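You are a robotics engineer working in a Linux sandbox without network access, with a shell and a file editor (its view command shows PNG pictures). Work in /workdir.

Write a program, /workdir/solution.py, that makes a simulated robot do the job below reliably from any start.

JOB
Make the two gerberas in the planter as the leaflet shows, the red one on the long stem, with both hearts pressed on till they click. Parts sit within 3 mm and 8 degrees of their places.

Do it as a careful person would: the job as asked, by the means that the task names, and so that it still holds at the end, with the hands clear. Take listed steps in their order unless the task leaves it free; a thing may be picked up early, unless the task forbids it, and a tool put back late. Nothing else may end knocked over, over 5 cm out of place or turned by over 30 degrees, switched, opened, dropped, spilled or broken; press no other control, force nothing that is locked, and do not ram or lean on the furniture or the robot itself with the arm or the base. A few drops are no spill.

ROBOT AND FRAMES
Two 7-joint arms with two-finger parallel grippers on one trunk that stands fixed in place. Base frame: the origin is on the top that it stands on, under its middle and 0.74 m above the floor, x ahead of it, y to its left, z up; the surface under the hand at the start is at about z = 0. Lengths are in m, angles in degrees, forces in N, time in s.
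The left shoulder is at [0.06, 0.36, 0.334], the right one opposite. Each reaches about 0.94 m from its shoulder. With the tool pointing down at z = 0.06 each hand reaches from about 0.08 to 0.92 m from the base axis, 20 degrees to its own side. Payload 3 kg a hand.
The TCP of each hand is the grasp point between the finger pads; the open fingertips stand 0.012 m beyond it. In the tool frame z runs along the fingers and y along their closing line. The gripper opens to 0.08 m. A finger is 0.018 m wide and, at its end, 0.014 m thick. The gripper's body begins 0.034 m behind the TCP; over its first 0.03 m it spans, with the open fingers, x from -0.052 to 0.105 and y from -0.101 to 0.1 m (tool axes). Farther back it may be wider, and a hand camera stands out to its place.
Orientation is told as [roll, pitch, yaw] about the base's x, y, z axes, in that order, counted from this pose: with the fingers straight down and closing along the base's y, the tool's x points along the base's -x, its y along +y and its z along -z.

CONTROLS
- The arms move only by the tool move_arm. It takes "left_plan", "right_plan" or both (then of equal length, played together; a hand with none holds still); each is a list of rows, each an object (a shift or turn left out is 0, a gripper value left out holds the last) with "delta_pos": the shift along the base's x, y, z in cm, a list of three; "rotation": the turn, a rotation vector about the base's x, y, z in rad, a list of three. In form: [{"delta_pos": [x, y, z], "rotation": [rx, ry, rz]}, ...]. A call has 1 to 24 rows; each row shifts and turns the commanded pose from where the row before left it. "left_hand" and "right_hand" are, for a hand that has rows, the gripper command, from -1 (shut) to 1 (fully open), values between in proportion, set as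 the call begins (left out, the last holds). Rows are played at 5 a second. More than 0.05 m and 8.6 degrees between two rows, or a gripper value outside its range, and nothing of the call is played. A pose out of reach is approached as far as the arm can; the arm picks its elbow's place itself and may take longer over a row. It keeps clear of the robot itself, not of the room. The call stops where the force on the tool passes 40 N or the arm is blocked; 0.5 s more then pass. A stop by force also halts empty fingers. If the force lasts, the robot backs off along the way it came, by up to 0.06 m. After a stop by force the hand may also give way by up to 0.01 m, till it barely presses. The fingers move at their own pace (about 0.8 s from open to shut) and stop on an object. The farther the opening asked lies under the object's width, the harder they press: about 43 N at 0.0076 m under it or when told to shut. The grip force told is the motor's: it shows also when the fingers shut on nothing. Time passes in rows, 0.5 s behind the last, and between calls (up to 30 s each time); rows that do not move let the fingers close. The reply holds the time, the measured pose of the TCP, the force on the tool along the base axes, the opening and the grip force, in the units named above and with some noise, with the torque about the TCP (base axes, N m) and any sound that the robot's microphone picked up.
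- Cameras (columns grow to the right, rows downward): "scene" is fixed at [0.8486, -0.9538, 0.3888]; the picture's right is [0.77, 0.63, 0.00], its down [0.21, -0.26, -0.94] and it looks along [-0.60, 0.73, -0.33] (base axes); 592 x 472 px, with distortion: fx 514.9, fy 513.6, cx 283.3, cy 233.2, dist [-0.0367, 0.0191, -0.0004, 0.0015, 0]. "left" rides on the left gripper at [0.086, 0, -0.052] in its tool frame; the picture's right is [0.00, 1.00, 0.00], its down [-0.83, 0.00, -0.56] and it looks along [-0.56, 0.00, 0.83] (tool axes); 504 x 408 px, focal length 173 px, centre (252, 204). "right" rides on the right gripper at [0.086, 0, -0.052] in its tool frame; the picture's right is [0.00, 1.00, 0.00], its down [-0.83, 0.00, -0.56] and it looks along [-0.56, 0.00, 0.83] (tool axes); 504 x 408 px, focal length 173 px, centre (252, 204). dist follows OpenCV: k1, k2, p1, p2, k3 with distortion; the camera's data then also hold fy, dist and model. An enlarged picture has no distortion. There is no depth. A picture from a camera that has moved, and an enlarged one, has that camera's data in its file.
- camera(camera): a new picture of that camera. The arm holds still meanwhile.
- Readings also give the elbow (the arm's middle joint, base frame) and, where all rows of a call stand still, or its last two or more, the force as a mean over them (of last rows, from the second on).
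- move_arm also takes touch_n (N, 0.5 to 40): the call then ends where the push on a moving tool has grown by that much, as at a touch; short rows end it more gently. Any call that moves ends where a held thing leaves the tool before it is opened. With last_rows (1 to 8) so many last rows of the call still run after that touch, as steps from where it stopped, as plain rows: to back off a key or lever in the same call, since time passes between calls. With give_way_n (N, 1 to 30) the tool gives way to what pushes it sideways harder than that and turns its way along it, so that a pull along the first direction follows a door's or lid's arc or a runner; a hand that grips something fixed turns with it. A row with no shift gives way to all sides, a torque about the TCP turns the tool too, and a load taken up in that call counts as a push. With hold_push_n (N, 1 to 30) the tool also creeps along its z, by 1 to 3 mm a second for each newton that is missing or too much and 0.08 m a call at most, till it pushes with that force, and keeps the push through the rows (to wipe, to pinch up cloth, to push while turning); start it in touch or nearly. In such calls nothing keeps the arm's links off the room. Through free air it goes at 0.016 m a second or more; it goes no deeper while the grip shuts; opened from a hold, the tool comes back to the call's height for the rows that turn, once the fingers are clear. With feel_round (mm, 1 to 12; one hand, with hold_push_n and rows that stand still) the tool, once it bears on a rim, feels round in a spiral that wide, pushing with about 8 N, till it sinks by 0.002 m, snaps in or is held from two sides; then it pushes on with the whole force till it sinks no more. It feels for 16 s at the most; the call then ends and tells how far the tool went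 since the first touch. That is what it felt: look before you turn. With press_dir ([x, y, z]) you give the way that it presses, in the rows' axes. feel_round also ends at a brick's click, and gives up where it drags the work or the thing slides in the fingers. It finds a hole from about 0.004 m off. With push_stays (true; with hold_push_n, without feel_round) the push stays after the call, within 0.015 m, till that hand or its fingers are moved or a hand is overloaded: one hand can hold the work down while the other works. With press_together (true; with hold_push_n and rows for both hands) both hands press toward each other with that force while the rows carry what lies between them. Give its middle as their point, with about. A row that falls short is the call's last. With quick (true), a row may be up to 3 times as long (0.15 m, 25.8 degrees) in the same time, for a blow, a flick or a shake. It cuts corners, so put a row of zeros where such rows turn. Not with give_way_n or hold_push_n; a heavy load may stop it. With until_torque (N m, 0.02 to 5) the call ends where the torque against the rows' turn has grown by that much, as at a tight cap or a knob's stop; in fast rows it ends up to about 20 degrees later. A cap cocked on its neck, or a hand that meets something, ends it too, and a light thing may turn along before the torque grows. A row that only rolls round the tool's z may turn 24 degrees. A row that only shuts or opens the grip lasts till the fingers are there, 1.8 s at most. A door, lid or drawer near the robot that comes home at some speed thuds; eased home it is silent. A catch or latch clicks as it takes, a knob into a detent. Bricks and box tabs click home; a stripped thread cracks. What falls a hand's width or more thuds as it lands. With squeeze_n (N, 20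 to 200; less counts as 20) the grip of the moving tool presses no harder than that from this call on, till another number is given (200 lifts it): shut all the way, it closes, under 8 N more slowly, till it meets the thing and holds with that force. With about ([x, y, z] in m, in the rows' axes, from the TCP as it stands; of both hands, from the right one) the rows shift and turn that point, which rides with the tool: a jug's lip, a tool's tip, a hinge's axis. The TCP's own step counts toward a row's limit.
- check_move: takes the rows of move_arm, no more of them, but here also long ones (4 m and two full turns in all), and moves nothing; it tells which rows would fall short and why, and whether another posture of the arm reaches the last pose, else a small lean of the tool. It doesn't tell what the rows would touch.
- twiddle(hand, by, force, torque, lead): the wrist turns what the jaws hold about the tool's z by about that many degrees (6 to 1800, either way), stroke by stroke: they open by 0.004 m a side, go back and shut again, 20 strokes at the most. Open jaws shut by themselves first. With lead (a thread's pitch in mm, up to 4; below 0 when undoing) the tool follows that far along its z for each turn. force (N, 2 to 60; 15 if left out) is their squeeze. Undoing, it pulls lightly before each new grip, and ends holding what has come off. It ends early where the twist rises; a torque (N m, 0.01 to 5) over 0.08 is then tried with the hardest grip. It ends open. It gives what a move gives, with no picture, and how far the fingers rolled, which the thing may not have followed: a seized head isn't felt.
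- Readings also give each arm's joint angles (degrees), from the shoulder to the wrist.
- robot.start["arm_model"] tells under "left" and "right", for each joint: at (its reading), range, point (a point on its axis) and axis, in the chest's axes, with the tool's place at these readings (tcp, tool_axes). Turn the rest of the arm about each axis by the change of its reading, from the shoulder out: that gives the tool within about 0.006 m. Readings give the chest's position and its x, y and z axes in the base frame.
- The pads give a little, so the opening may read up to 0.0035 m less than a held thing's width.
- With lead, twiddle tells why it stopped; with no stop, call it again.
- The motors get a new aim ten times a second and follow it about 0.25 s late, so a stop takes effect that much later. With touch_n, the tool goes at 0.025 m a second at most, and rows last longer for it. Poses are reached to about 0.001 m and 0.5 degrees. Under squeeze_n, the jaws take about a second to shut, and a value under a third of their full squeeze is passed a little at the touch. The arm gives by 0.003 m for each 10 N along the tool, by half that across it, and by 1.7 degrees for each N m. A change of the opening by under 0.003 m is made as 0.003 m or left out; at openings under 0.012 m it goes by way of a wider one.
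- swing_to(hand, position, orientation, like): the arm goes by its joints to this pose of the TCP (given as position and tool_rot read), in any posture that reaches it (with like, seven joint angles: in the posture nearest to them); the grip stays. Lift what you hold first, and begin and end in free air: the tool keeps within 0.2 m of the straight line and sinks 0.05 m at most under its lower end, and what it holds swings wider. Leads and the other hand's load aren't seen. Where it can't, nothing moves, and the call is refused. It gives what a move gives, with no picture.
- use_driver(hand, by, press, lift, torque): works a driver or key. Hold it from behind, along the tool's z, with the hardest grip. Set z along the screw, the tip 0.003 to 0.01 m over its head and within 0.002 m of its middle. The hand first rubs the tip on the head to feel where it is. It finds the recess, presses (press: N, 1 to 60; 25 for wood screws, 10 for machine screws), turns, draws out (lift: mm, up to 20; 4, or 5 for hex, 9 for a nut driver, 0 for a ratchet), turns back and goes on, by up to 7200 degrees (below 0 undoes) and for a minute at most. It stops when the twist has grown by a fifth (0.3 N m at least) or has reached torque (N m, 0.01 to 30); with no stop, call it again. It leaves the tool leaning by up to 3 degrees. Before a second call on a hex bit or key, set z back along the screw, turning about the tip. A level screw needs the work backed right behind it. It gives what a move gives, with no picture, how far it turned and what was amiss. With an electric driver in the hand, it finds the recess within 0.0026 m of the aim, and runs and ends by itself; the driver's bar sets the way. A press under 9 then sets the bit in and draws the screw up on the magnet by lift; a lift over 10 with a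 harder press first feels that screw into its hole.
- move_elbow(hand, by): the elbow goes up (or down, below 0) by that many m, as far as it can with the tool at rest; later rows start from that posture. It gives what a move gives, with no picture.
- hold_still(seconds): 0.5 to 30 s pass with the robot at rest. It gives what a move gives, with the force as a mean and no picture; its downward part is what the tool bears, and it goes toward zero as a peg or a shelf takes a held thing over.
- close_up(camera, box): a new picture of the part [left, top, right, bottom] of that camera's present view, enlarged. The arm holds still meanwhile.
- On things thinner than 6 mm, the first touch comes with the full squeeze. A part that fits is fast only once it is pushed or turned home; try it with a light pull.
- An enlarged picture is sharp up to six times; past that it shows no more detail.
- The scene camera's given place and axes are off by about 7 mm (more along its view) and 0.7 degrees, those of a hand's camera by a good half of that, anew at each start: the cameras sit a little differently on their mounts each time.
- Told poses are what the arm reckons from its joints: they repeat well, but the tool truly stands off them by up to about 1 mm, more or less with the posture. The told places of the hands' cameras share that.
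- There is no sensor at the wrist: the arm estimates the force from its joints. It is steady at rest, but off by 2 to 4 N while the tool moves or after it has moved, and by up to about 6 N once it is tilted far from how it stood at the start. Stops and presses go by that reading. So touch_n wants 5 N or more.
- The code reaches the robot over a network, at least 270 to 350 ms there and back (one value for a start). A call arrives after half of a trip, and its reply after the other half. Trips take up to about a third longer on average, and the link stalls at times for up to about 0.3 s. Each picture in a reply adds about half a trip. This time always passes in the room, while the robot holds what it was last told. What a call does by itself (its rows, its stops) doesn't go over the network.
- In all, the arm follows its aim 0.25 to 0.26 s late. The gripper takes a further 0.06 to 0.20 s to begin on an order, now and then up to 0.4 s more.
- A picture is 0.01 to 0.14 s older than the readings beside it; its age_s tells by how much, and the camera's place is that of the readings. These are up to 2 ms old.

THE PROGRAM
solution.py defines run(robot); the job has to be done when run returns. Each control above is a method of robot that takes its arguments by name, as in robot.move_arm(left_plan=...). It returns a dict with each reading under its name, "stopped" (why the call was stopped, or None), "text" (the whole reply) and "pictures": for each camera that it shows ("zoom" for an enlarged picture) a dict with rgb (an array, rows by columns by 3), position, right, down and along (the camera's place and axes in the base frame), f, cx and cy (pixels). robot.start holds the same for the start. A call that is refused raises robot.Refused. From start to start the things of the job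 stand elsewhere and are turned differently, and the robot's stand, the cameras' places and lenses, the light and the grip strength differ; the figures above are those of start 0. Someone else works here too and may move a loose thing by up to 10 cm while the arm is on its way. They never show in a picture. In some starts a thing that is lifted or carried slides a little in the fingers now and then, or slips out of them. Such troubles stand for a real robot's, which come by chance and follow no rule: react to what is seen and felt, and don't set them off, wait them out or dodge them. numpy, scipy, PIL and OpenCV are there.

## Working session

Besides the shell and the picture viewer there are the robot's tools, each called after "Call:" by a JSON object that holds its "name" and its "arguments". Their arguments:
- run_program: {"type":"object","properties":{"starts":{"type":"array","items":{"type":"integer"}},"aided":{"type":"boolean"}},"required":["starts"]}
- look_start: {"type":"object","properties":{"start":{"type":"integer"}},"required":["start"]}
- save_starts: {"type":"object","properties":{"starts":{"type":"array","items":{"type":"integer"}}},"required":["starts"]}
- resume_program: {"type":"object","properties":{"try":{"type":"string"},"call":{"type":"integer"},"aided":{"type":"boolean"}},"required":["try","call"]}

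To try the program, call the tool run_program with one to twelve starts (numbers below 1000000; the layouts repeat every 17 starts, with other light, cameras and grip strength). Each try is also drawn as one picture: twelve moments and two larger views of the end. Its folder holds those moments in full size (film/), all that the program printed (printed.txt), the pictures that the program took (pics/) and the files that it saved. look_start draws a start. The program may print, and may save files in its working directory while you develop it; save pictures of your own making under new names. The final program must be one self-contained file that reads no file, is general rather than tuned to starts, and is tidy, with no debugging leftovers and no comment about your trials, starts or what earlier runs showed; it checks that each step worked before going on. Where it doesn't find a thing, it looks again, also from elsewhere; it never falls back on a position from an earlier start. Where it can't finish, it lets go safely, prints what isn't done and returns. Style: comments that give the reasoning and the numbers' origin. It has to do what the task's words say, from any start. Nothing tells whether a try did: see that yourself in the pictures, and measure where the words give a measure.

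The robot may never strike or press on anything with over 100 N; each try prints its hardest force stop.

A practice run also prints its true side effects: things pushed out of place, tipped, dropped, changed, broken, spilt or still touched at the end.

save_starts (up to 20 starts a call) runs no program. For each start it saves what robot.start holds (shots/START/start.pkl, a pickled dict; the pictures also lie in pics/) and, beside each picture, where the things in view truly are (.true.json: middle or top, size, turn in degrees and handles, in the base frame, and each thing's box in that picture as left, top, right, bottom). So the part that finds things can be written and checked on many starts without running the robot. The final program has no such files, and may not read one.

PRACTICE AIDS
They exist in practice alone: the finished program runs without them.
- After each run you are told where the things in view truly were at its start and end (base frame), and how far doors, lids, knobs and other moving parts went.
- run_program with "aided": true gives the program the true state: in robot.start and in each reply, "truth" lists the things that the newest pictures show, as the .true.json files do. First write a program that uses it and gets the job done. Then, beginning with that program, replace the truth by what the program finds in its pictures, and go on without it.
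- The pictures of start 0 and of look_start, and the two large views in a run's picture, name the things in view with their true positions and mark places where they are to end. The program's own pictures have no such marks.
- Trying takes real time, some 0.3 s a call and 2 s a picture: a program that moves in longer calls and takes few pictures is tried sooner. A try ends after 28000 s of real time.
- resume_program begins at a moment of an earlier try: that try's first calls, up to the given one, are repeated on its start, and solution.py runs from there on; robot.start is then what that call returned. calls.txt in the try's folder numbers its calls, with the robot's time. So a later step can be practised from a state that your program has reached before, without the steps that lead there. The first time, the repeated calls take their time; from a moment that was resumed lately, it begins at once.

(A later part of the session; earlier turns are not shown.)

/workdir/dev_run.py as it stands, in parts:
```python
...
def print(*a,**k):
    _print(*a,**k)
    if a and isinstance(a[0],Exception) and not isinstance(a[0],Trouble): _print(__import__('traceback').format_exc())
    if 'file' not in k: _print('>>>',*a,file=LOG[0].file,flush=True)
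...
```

View /workdir/leaf_check.png

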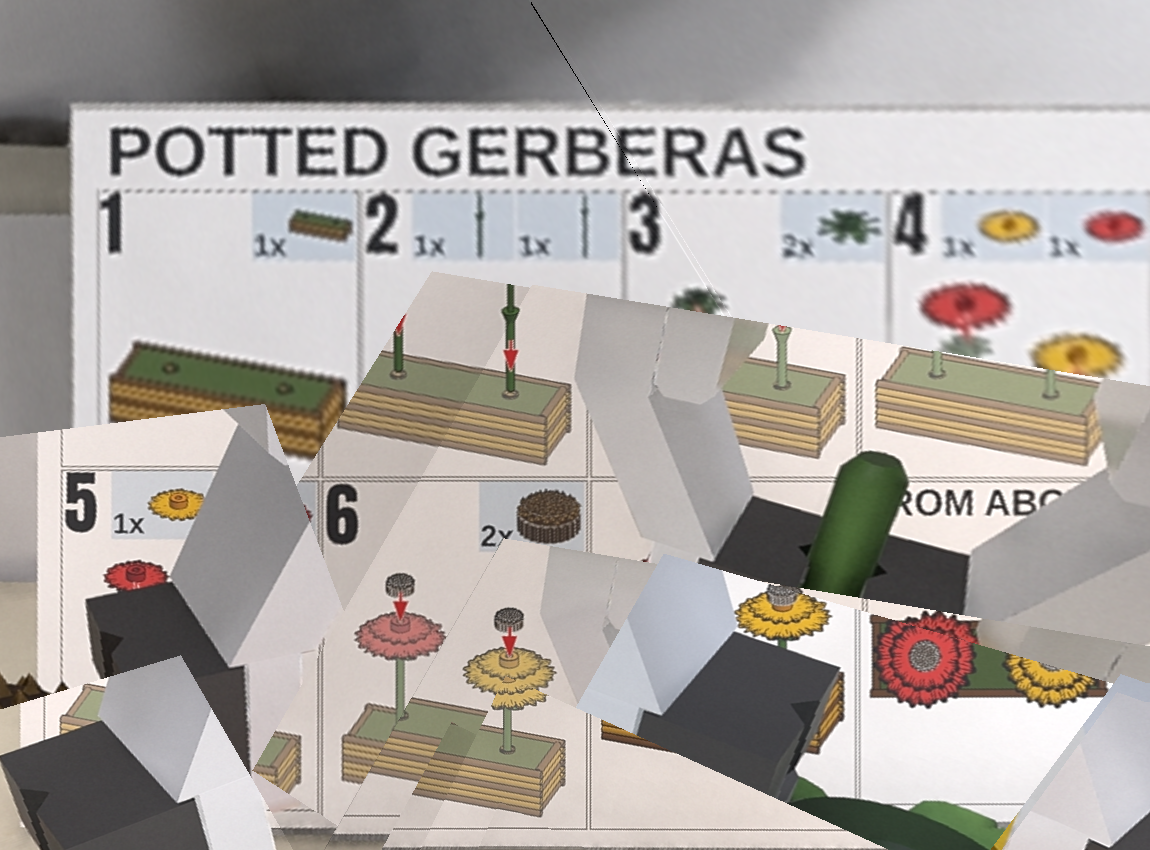

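Call:
{"name": "run_program", "arguments": {"starts": [219,220,221,222,244,223,226,261]}}

```text
start 219: the program ran to its end; ended at 745 s after 458 calls; force stops 0; side effects: none; picture: runs/052_start219/film.png
truly, at the start (base frame, m): stick planter middle [0.237, -0.229, 0.026], turned 56.0 degrees; long green stem middle [0.382, -0.03, 0.083], turned 22.0 degrees; green sepal ring middle [0.104, -0.133, 0.006], turned -164.0 degrees; large red petal ring middle [0.228, 0.045, 0.006], turned -57.0 degrees; small red petal ring middle [0.411, -0.342, 0.006], turned -141.0 degrees; short green stem middle [0.419, -0.123, 0.066], turned 22.0 degrees; green sepal ring middle [0.408, -0.481, 0.006], turned 47.0 degrees; large yellow petal ring middle [0.564, -0.205, 0.006], turned -101.0 degrees; small yellow petal ring middle [0.093, 0.103, 0.006], turned -38.0 degrees; brown flower heart middle [0.156, -0.009, 0.007], turned -106.0 degrees; brown flower heart middle [0.536, -0.528, 0.007], turned 20.0 degrees; leaflet middle [0.598, 0.021, 0.133], turned -44.0 degrees; stem block middle [0.4, -0.077, 0.015], turned -68.0 degrees; pen pot middle [0.981, -0.288, 0.049], turned -31.0 degrees
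truly, at the end (base frame, m): stick planter middle [0.237, -0.229, 0.026], turned 56.0 degrees; long green stem middle [0.269, -0.182, 0.103], turned 3.0 degrees; green sepal ring middle [0.204, -0.277, 0.116], turned -70.0 degrees; large red petal ring middle [0.27, -0.182, 0.162], turned -72.0 degrees; small red petal ring middle [0.27, -0.182, 0.173], turned -151.0 degrees; short green stem middle [0.204, -0.277, 0.086], turned -73.0 degrees; green sepal ring middle [0.27, -0.182, 0.151], turned 108.0 degrees; large yellow petal ring middle [0.204, -0.277, 0.127], turned 79.0 degrees; small yellow petal ring middle [0.204, -0.277, 0.138], turned 133.0 degrees; brown flower heart middle [0.204, -0.277, 0.151], turned -76.0 degrees; brown flower heart middle [0.27, -0.182, 0.186], turned 81.0 degrees
the large yellow ring is not where it was
Both gerberas are made.

start 220: the program ran to its end; ended at 620 s after 404 calls; force stops 0; side effects: none; picture: runs/052_start220/film.png
truly, at the start (base frame, m): stick planter middle [0.281, 0.282, 0.026], turned 141.0 degrees; long green stem middle [0.398, 0.118, 0.083], turned -45.0 degrees; green sepal ring middle [0.166, 0.209, 0.006], turned 74.0 degrees; large red petal ring middle [0.38, 0.356, 0.006], turned 54.0 degrees; small red petal ring middle [0.201, -0.199, 0.006], turned -91.0 degrees; short green stem middle [0.327, 0.047, 0.066], turned -45.0 degrees; green sepal ring middle [0.06, 0.149, 0.006], turned -134.0 degrees; large yellow petal ring middle [0.17, 0.037, 0.006], turned 44.0 degrees; small yellow petal ring middle [0.54, 0.311, 0.006], turned 87.0 degrees; brown flower heart middle [0.447, 0.251, 0.007], turned -11.0 degrees; brown flower heart middle [0.09,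 -0.064, 0.007], turned 136.0 degrees; leaflet middle [0.59, 0.002, 0.133], turned -141.0 degrees; stem block middle [0.362, 0.083, 0.015], turned -135.0 degrees
truly, at the end (base frame, m): stick planter middle [0.281, 0.282, 0.026], turned 141.0 degrees; long green stem middle [0.236, 0.318, 0.103], turned 109.0 degrees; green sepal ring middle [0.326, 0.245, 0.116], turned 98.0 degrees; large red petal ring middle [0.236, 0.318, 0.162], turned 50.0 degrees; small red petal ring middle [0.236, 0.318, 0.173], turned 138.0 degrees; short green stem middle [0.326, 0.245, 0.086], turned -60.0 degrees; green sepal ring middle [0.236, 0.318, 0.151], turned -33.0 degrees; large yellow petal ring middle [0.326, 0.245, 0.127], turned -11.0 degrees; small yellow petal ring middle [0.326, 0.245, 0.138], turned -53.0 degrees; brown flower heart middle [0.326, 0.245, 0.151], turned 49.0 degrees; brown flower heart middle [0.236, 0.318, 0.186], turned 150.0 degrees
Both gerberas are made.

start 221: the program ran to its end; ended at 750 s after 468 calls; force stops 0; side effects: none; picture: runs/052_start221/film.png
truly, at the start (base frame, m): stick planter middle [0.245, -0.263, 0.026], turned 68.0 degrees; long green stem middle [0.341, -0.1, 0.083], turned 53.0 degrees; green sepal ring middle [0.082, -0.2, 0.006], turned 174.0 degrees; large red petal ring middle [0.246, -0.012, 0.006], turned 173.0 degrees; small red petal ring middle [0.345, -0.389, 0.006], turned -42.0 degrees; short green stem middle [0.421, -0.161, 0.066], turned 53.0 degrees; green sepal ring middle [0.535, -0.541, 0.006], turned 144.0 degrees; large yellow petal ring middle [0.505, -0.276, 0.006], turned 121.0 degrees; small yellow petal ring middle [0.098, 0.068, 0.006], turned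 41.0 degrees; brown flower heart middle [0.249, 0.127, 0.007], turned 31.0 degrees; brown flower heart middle [0.577, -0.195, 0.007], turned -92.0 degrees; leaflet middle [0.616, -0.026, 0.133], turned -45.0 degrees; stem block middle [0.381, -0.13, 0.015], turned -37.0 degrees
truly, at the end (base frame, m): stick planter middle [0.245, -0.263, 0.026], turned 68.0 degrees; long green stem middle [0.267, -0.209, 0.103], turned 43.0 degrees; green sepal ring middle [0.267, -0.208, 0.151], turned -65.0 degrees; large red petal ring middle [0.267, -0.209, 0.162], turned -177.0 degrees; small red petal ring middle [0.267, -0.209, 0.173], turned -17.0 degrees; short green stem middle [0.224, -0.317, 0.086], turned -2.0 degrees; green sepal ring middle [0.224, -0.317, 0.116], turned 124.0 degrees; large yellow petal ring middle [0.223, -0.317, 0.127], turned -37.0 degrees; small yellow petal ring middle [0.224, -0.317, 0.138], turned -47.0 degrees; brown flower heart middle [0.267, -0.209, 0.186], turned 11.0 degrees; brown flower heart middle [0.224, -0.317, 0.151], turned 97.0 degrees
Both gerberas are made.

start 222: the program ran to its end; ended at 602 s after 395 calls; force stops 0; side effects: none; picture: runs/052_start222/film.png
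truly, at the start (base frame, m): stick planter middle [0.274, -0.184, 0.026], turned 42.0 degrees; long green stem middle [0.368, -0.049, 0.083], turned 45.0 degrees; green sepal ring middle [0.059, -0.176, 0.006], turned -52.0 degrees; small red petal ring middle [0.525, -0.165, 0.006], turned -43.0 degrees; short green stem middle [0.438, -0.12, 0.066], turned 45.0 degrees; green sepal ring middle [0.316, -0.346, 0.006], turned 84.0 degrees; large yellow petal ring middle [0.508, -0.299, 0.006], turned 127.0 degrees; small yellow petal ring middle [0.199, 0.157, 0.006], turned -64.0 degrees; brown flower heart middle [0.09, -0.057, 0.007], turned -49.0 degrees; brown flower heart middle [0.411, -0.374, 0.007], turned -77.0 degrees; leaflet middle [0.628, -0.032, 0.133], turned -41.0 degrees; stem block middle [0.403, -0.085, 0.015], turned -45.0 degrees
truly, at the end (base frame, m): stick planter middle [0.274, -0.184, 0.026], turned 42.0 degrees; long green stem middle [0.317, -0.145, 0.103], turned 35.0 degrees; green sepal ring middle [0.23, -0.223, 0.116], turned -21.0 degrees; large red petal ring middle [0.317, -0.145, 0.162], turned -77.0 degrees; small red petal ring middle [0.317, -0.145, 0.173], turned -53.0 degrees; short green stem middle [0.231, -0.223, 0.086], turned 19.0 degrees; green sepal ring middle [0.317, -0.145, 0.151], turned 149.0 degrees; large yellow petal ring middle [0.23, -0.222, 0.127], turned -43.0 degrees; small yellow petal ring middle [0.231, -0.223, 0.138], turned 31.0 degrees; brown flower heart middle [0.317, -0.145, 0.186], turned -53.0 degrees; brown flower heart middle [0.231, -0.223, 0.151], turned 154.0 degrees
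Both gerberas are made.

start 244: the program ran to its end; ended at 711 s after 434 calls; force stops 0; side effects: none; picture: runs/052_start244/film.png
truly, at the start (base frame, m): stick planter middle [0.178, 0.099, 0.026], turned -9.0 degrees; long green stem middle [0.379, 0.311, 0.083], turned 17.0 degrees; green sepal ring middle [0.431, 0.079, 0.006], turned 108.0 degrees; large red petal ring middle [0.344, 0.482, 0.006], turned 13.0 degrees; small red petal ring middle [0.353, -0.175, 0.006], turned -68.0 degrees; short green stem middle [0.408, 0.215, 0.066], turned 17.0 degrees; large yellow petal ring middle [0.405, -0.017, 0.006], turned -175.0 degrees; small yellow petal ring middle [0.272, 0.214, 0.006], turned 127.0 degrees; brown flower heart middle [0.119, 0.228, 0.007], turned -49.0 degrees; brown flower heart middle [0.199, -0.25, 0.007], turned 85.0 degrees; leaflet middle [0.664, 0.119, 0.133], turned -91.0 degrees; stem block middle [0.393, 0.263, 0.015], turned -73.0 degrees; pen pot middle [0.69, -0.398, 0.049], turned -76.0 degrees
truly, at the end (base frame, m): stick planter middle [0.178, 0.099, 0.026], turned -9.0 degrees; long green stem middle [0.121, 0.108, 0.103], turned 23.0 degrees; green sepal ring middle [0.235, 0.09, 0.116], turned 168.0 degrees; large red petal ring middle [0.121, 0.108, 0.162], turned -81.0 degrees; small red petal ring middle [0.121, 0.108, 0.173], turned -33.0 degrees; short green stem middle [0.235, 0.09, 0.086], turned 27.0 degrees; green sepal ring middle [0.121, 0.108, 0.151], turned -153.0 degrees; large yellow petal ring middle [0.235, 0.09, 0.127], turned -170.0 degrees; small yellow petal ring middle [0.235, 0.09, 0.138], turned 132.0 degrees; brown flower heart middle [0.235, 0.09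, 0.151], turned -69.0 degrees; brown flower heart middle [0.121, 0.108, 0.186], turned 20.0 degrees
Both gerberas are made.

start 223: the program ran to its end; ended at 650 s after 418 calls; force stops 0; side effects: none; picture: runs/052_start223/film.png
truly, at the start (base frame, m): stick planter middle [0.337, 0.206, 0.026], turned -145.0 degrees; long green stem middle [0.409, 0.134, 0.083], turned -45.0 degrees; green sepal ring middle [0.48, 0.381, 0.006], turned -70.0 degrees; large red petal ring middle [0.185, 0.287, 0.006], turned 88.0 degrees; small red petal ring middle [0.313, -0.167, 0.006], turned -173.0 degrees; short green stem middle [0.338, 0.063, 0.066], turned -45.0 degrees; green sepal ring middle [0.175, 0.116, 0.006], turned 123.0 degrees; large yellow petal ring middle [0.277, -0.02, 0.006], turned -144.0 degrees; small yellow petal ring middle [0.588, 0.249, 0.006], turned 134.0 degrees; brown flower heart middle [0.443, 0.073, 0.007], turned 144.0 degrees; brown flower heart middle [0.105, 0.062, 0.007], turned 60.0 degrees; leaflet middle [0.582, -0.028, 0.133], turned -135.0 degrees; stem block middle [0.373, 0.099, 0.015], turned -135.0 degrees
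truly, at the end (base frame, m): stick planter middle [0.337, 0.206, 0.026], turned -145.0 degrees; long green stem middle [0.384, 0.239, 0.103], turned -39.0 degrees; green sepal ring middle [0.384, 0.24, 0.151], turned -79.0 degrees; large red petal ring middle [0.384, 0.239, 0.162], turned 159.0 degrees; small red petal ring middle [0.384, 0.239, 0.173], turned -117.0 degrees; short green stem middle [0.289, 0.172, 0.086], turned -14.0 degrees; green sepal ring middle [0.289, 0.172, 0.116], turned 114.0 degrees; large yellow petal ring middle [0.289, 0.173, 0.127], turned -163.0 degrees; small yellow petal ring middle [0.289, 0.172, 0.138], turned -150.0 degrees; brown flower heart middle [0.289, 0.172, 0.151], turned -175.0 degrees; brown flower heart middle [0.384, 0.239, 0.186], turned 51.0 degrees
Both gerberas are made.

start 226: the program ran to its end; ended at 913 s after 535 calls; force stops 0; side effects: none; picture: runs/052_start226/film.png
truly, at the start (base frame, m): stick planter middle [0.238, -0.271, 0.026], turned 91.0 degrees; long green stem middle [0.349, -0.09, 0.083], turned 23.0 degrees; green sepal ring middle [0.063, -0.226, 0.006], turned -173.0 degrees; large red petal ring middle [0.225, -0.024, 0.006], turned 129.0 degrees; small red petal ring middle [0.489, -0.402, 0.006], turned -55.0 degrees; short green stem middle [0.388, -0.182, 0.066], turned 23.0 degrees; green sepal ring middle [0.344, -0.386, 0.006], turned 138.0 degrees; large yellow petal ring middle [0.61, -0.256, 0.006], turned -123.0 degrees; small yellow petal ring middle [0.29, 0.22, 0.006], turned -169.0 degrees; brown flower heart middle [0.085, 0.016, 0.007], turned -164.0 degrees; brown flower heart middle [0.477, -0.206, 0.007], turned 111.0 degrees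; leaflet middle [0.596, 0.008, 0.133], turned -45.0 degrees; stem block middle [0.368, -0.136, 0.015], turned -67.0 degrees
truly, at the end (base frame, m): stick planter middle [0.238, -0.271, 0.026], turned 91.0 degrees; long green stem middle [0.237, -0.213, 0.103], turned -67.0 degrees; green sepal ring middle [0.236, -0.212, 0.151], turned -178.0 degrees; large red petal ring middle [0.236, -0.213, 0.162], turned 113.0 degrees; small red petal ring middle [0.237, -0.213, 0.173], turned 41.0 degrees; short green stem middle [0.239, -0.329, 0.086], turned 98.0 degrees; green sepal ring middle [0.239, -0.329, 0.116], turned -4.0 degrees; large yellow petal ring middle [0.239, -0.329, 0.127], turned 129.0 degrees; small yellow petal ring middle [0.239, -0.329, 0.138], turned 63.0 degrees; brown flower heart middle [0.237, -0.213, 0.186], turned 128.0 degrees; brown flower heart middle [0.239, -0.329, 0.151], turned 51.0 degrees
Both gerberas are made.

start 261: the program ran to its end; ended at 858 s after 523 calls; force stops 0; side effects: none; picture: runs/052_start261/film.png
truly, at the start (base frame, m): stick planter middle [0.178, 0.099, 0.026], turned -9.0 degrees; long green stem middle [0.379, 0.311, 0.083], turned 17.0 degrees; green sepal ring middle [0.431, 0.079, 0.006], turned 108.0 degrees; large red petal ring middle [0.344, 0.482, 0.006], turned 13.0 degrees; small red petal ring middle [0.353, -0.175, 0.006], turned -68.0 degrees; short green stem middle [0.408, 0.215, 0.066], turned 17.0 degrees; large yellow petal ring middle [0.405, -0.017, 0.006], turned -175.0 degrees; small yellow petal ring middle [0.272, 0.214, 0.006], turned 127.0 degrees; brown flower heart middle [0.119, 0.228, 0.007], turned -49.0 degrees; brown flower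 heart middle [0.199, -0.25, 0.007], turned 85.0 degrees; leaflet middle [0.664, 0.119, 0.133], turned -91.0 degrees; pen pot middle [0.69, -0.398, 0.049], turned -76.0 degrees; stem block middle [0.393, 0.263, 0.015], turned -73.0 degrees
truly, at the end (base frame, m): stick planter middle [0.178, 0.099, 0.026], turned -9.0 degrees; green sepal ring middle [0.121, 0.108, 0.151], turned -43.0 degrees; large red petal ring middle [0.121, 0.108, 0.162], turned -92.0 degrees; small red petal ring middle [0.121, 0.109, 0.173], turned -37.0 degrees; short green stem middle [0.236, 0.09, 0.086], turned 29.0 degrees; green sepal ring middle [0.235, 0.09, 0.116], turned -82.0 degrees; large yellow petal ring middle [0.236, 0.09, 0.127], turned -169.0 degrees; small yellow petal ring middle [0.236, 0.09, 0.138], turned 132.0 degrees; brown flower heart middle [0.236, 0.09, 0.151], turned -77.0 degrees; brown flower heart middle [0.121, 0.108, 0.186], turned -95.0 degrees
the sepal ring has slipped out of the fingers
the sepal ring is not on its seat
the small yellow ring has slipped out of the fingers
the heart is not where it was
Both gerberas are made.
```

View /workdir/runs/052_start261/film.png

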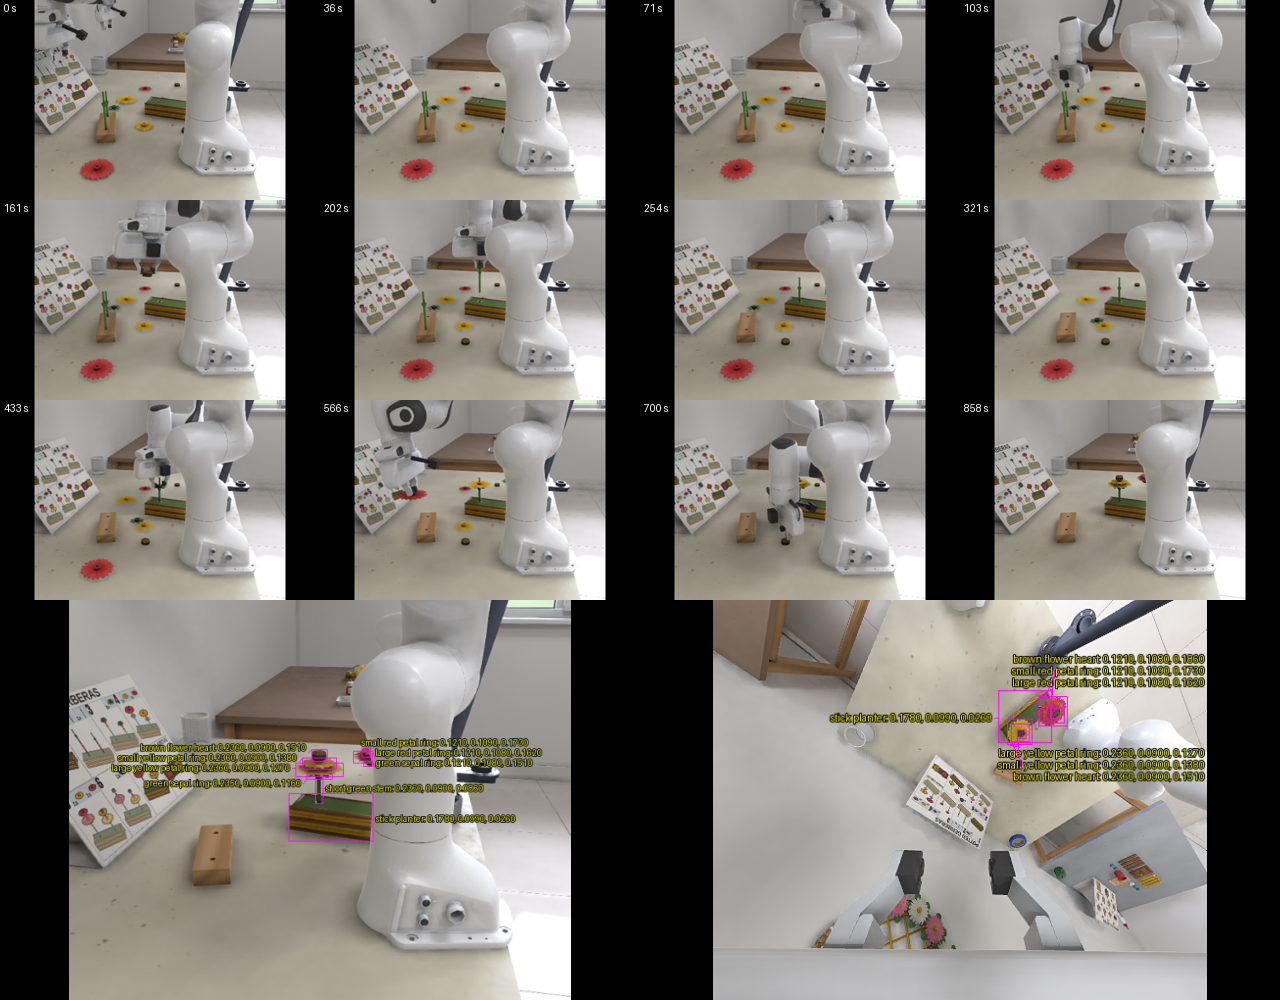

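```bash
cd /workdir && cmp solution.py runs/052_start261/solution.py && cmp solution.py runs/051_start206/solution.py && echo same; grep -nE "open\(|pickle|truth|debug|TODO|trial|development" solution.py | head; awk 'length>120' solution.py | wc -l; grep -c "slipped out" runs/05[12]*/printed.txt | grep -v ":0"; grep -c "not where it was" runs/05[12]*/printed.txt | grep -v ":0"; python3 - <<'E'
import numpy as np
D={219:((.237,-.229,56),(.27,-.182),(.204,-.277)),220:((.281,.282,141),(.236,.318),(.326,.245)),221:((.245,-.263,68),(.267,-.209),(.224,-.317)),222:((.274,-.184,42),(.317,-.145),(.231,-.223)),
244:((.178,.099,-9),(.121,.108),(.235,.09)),223:((.337,.206,-145),(.384,.239),(.289,.172)),226:((.238,-.271,91),(.237,-.213),(.239,-.329)),261:((.178,.099,-9),(.121,.108),(.236,.09))}
for s,(p,r,y) in D.items():
    h=np.array([np.cos(np.radians(p[2])),np.sin(np.radians(p[2]))]); S=[np.array(p[:2])+k*.058*h for k in(-1,1)]
    print(s,[float(round(1000*min(np.linalg.norm(np.array(x)-k) for k in S),1)) for x in (r,y)])
E
```

```text
same
0
runs/051_start207/printed.txt:1
runs/051_start208/printed.txt:1
runs/051_start214/printed.txt:2
runs/051_start218/printed.txt:1
runs/052_start261/printed.txt:2
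runs/051_start212/printed.txt:1
runs/051_start214/printed.txt:1
runs/052_start219/printed.txt:1
runs/052_start261/printed.txt:1
219 [1.2, 0.6]
220 [0.5, 0.5]
221 [0.4, 0.8]
222 [0.2, 0.2]
244 [0.3, 0.3]
223 [0.6, 0.9]
226 [0.0, 0.0]
261 [0.3, 0.7]
```

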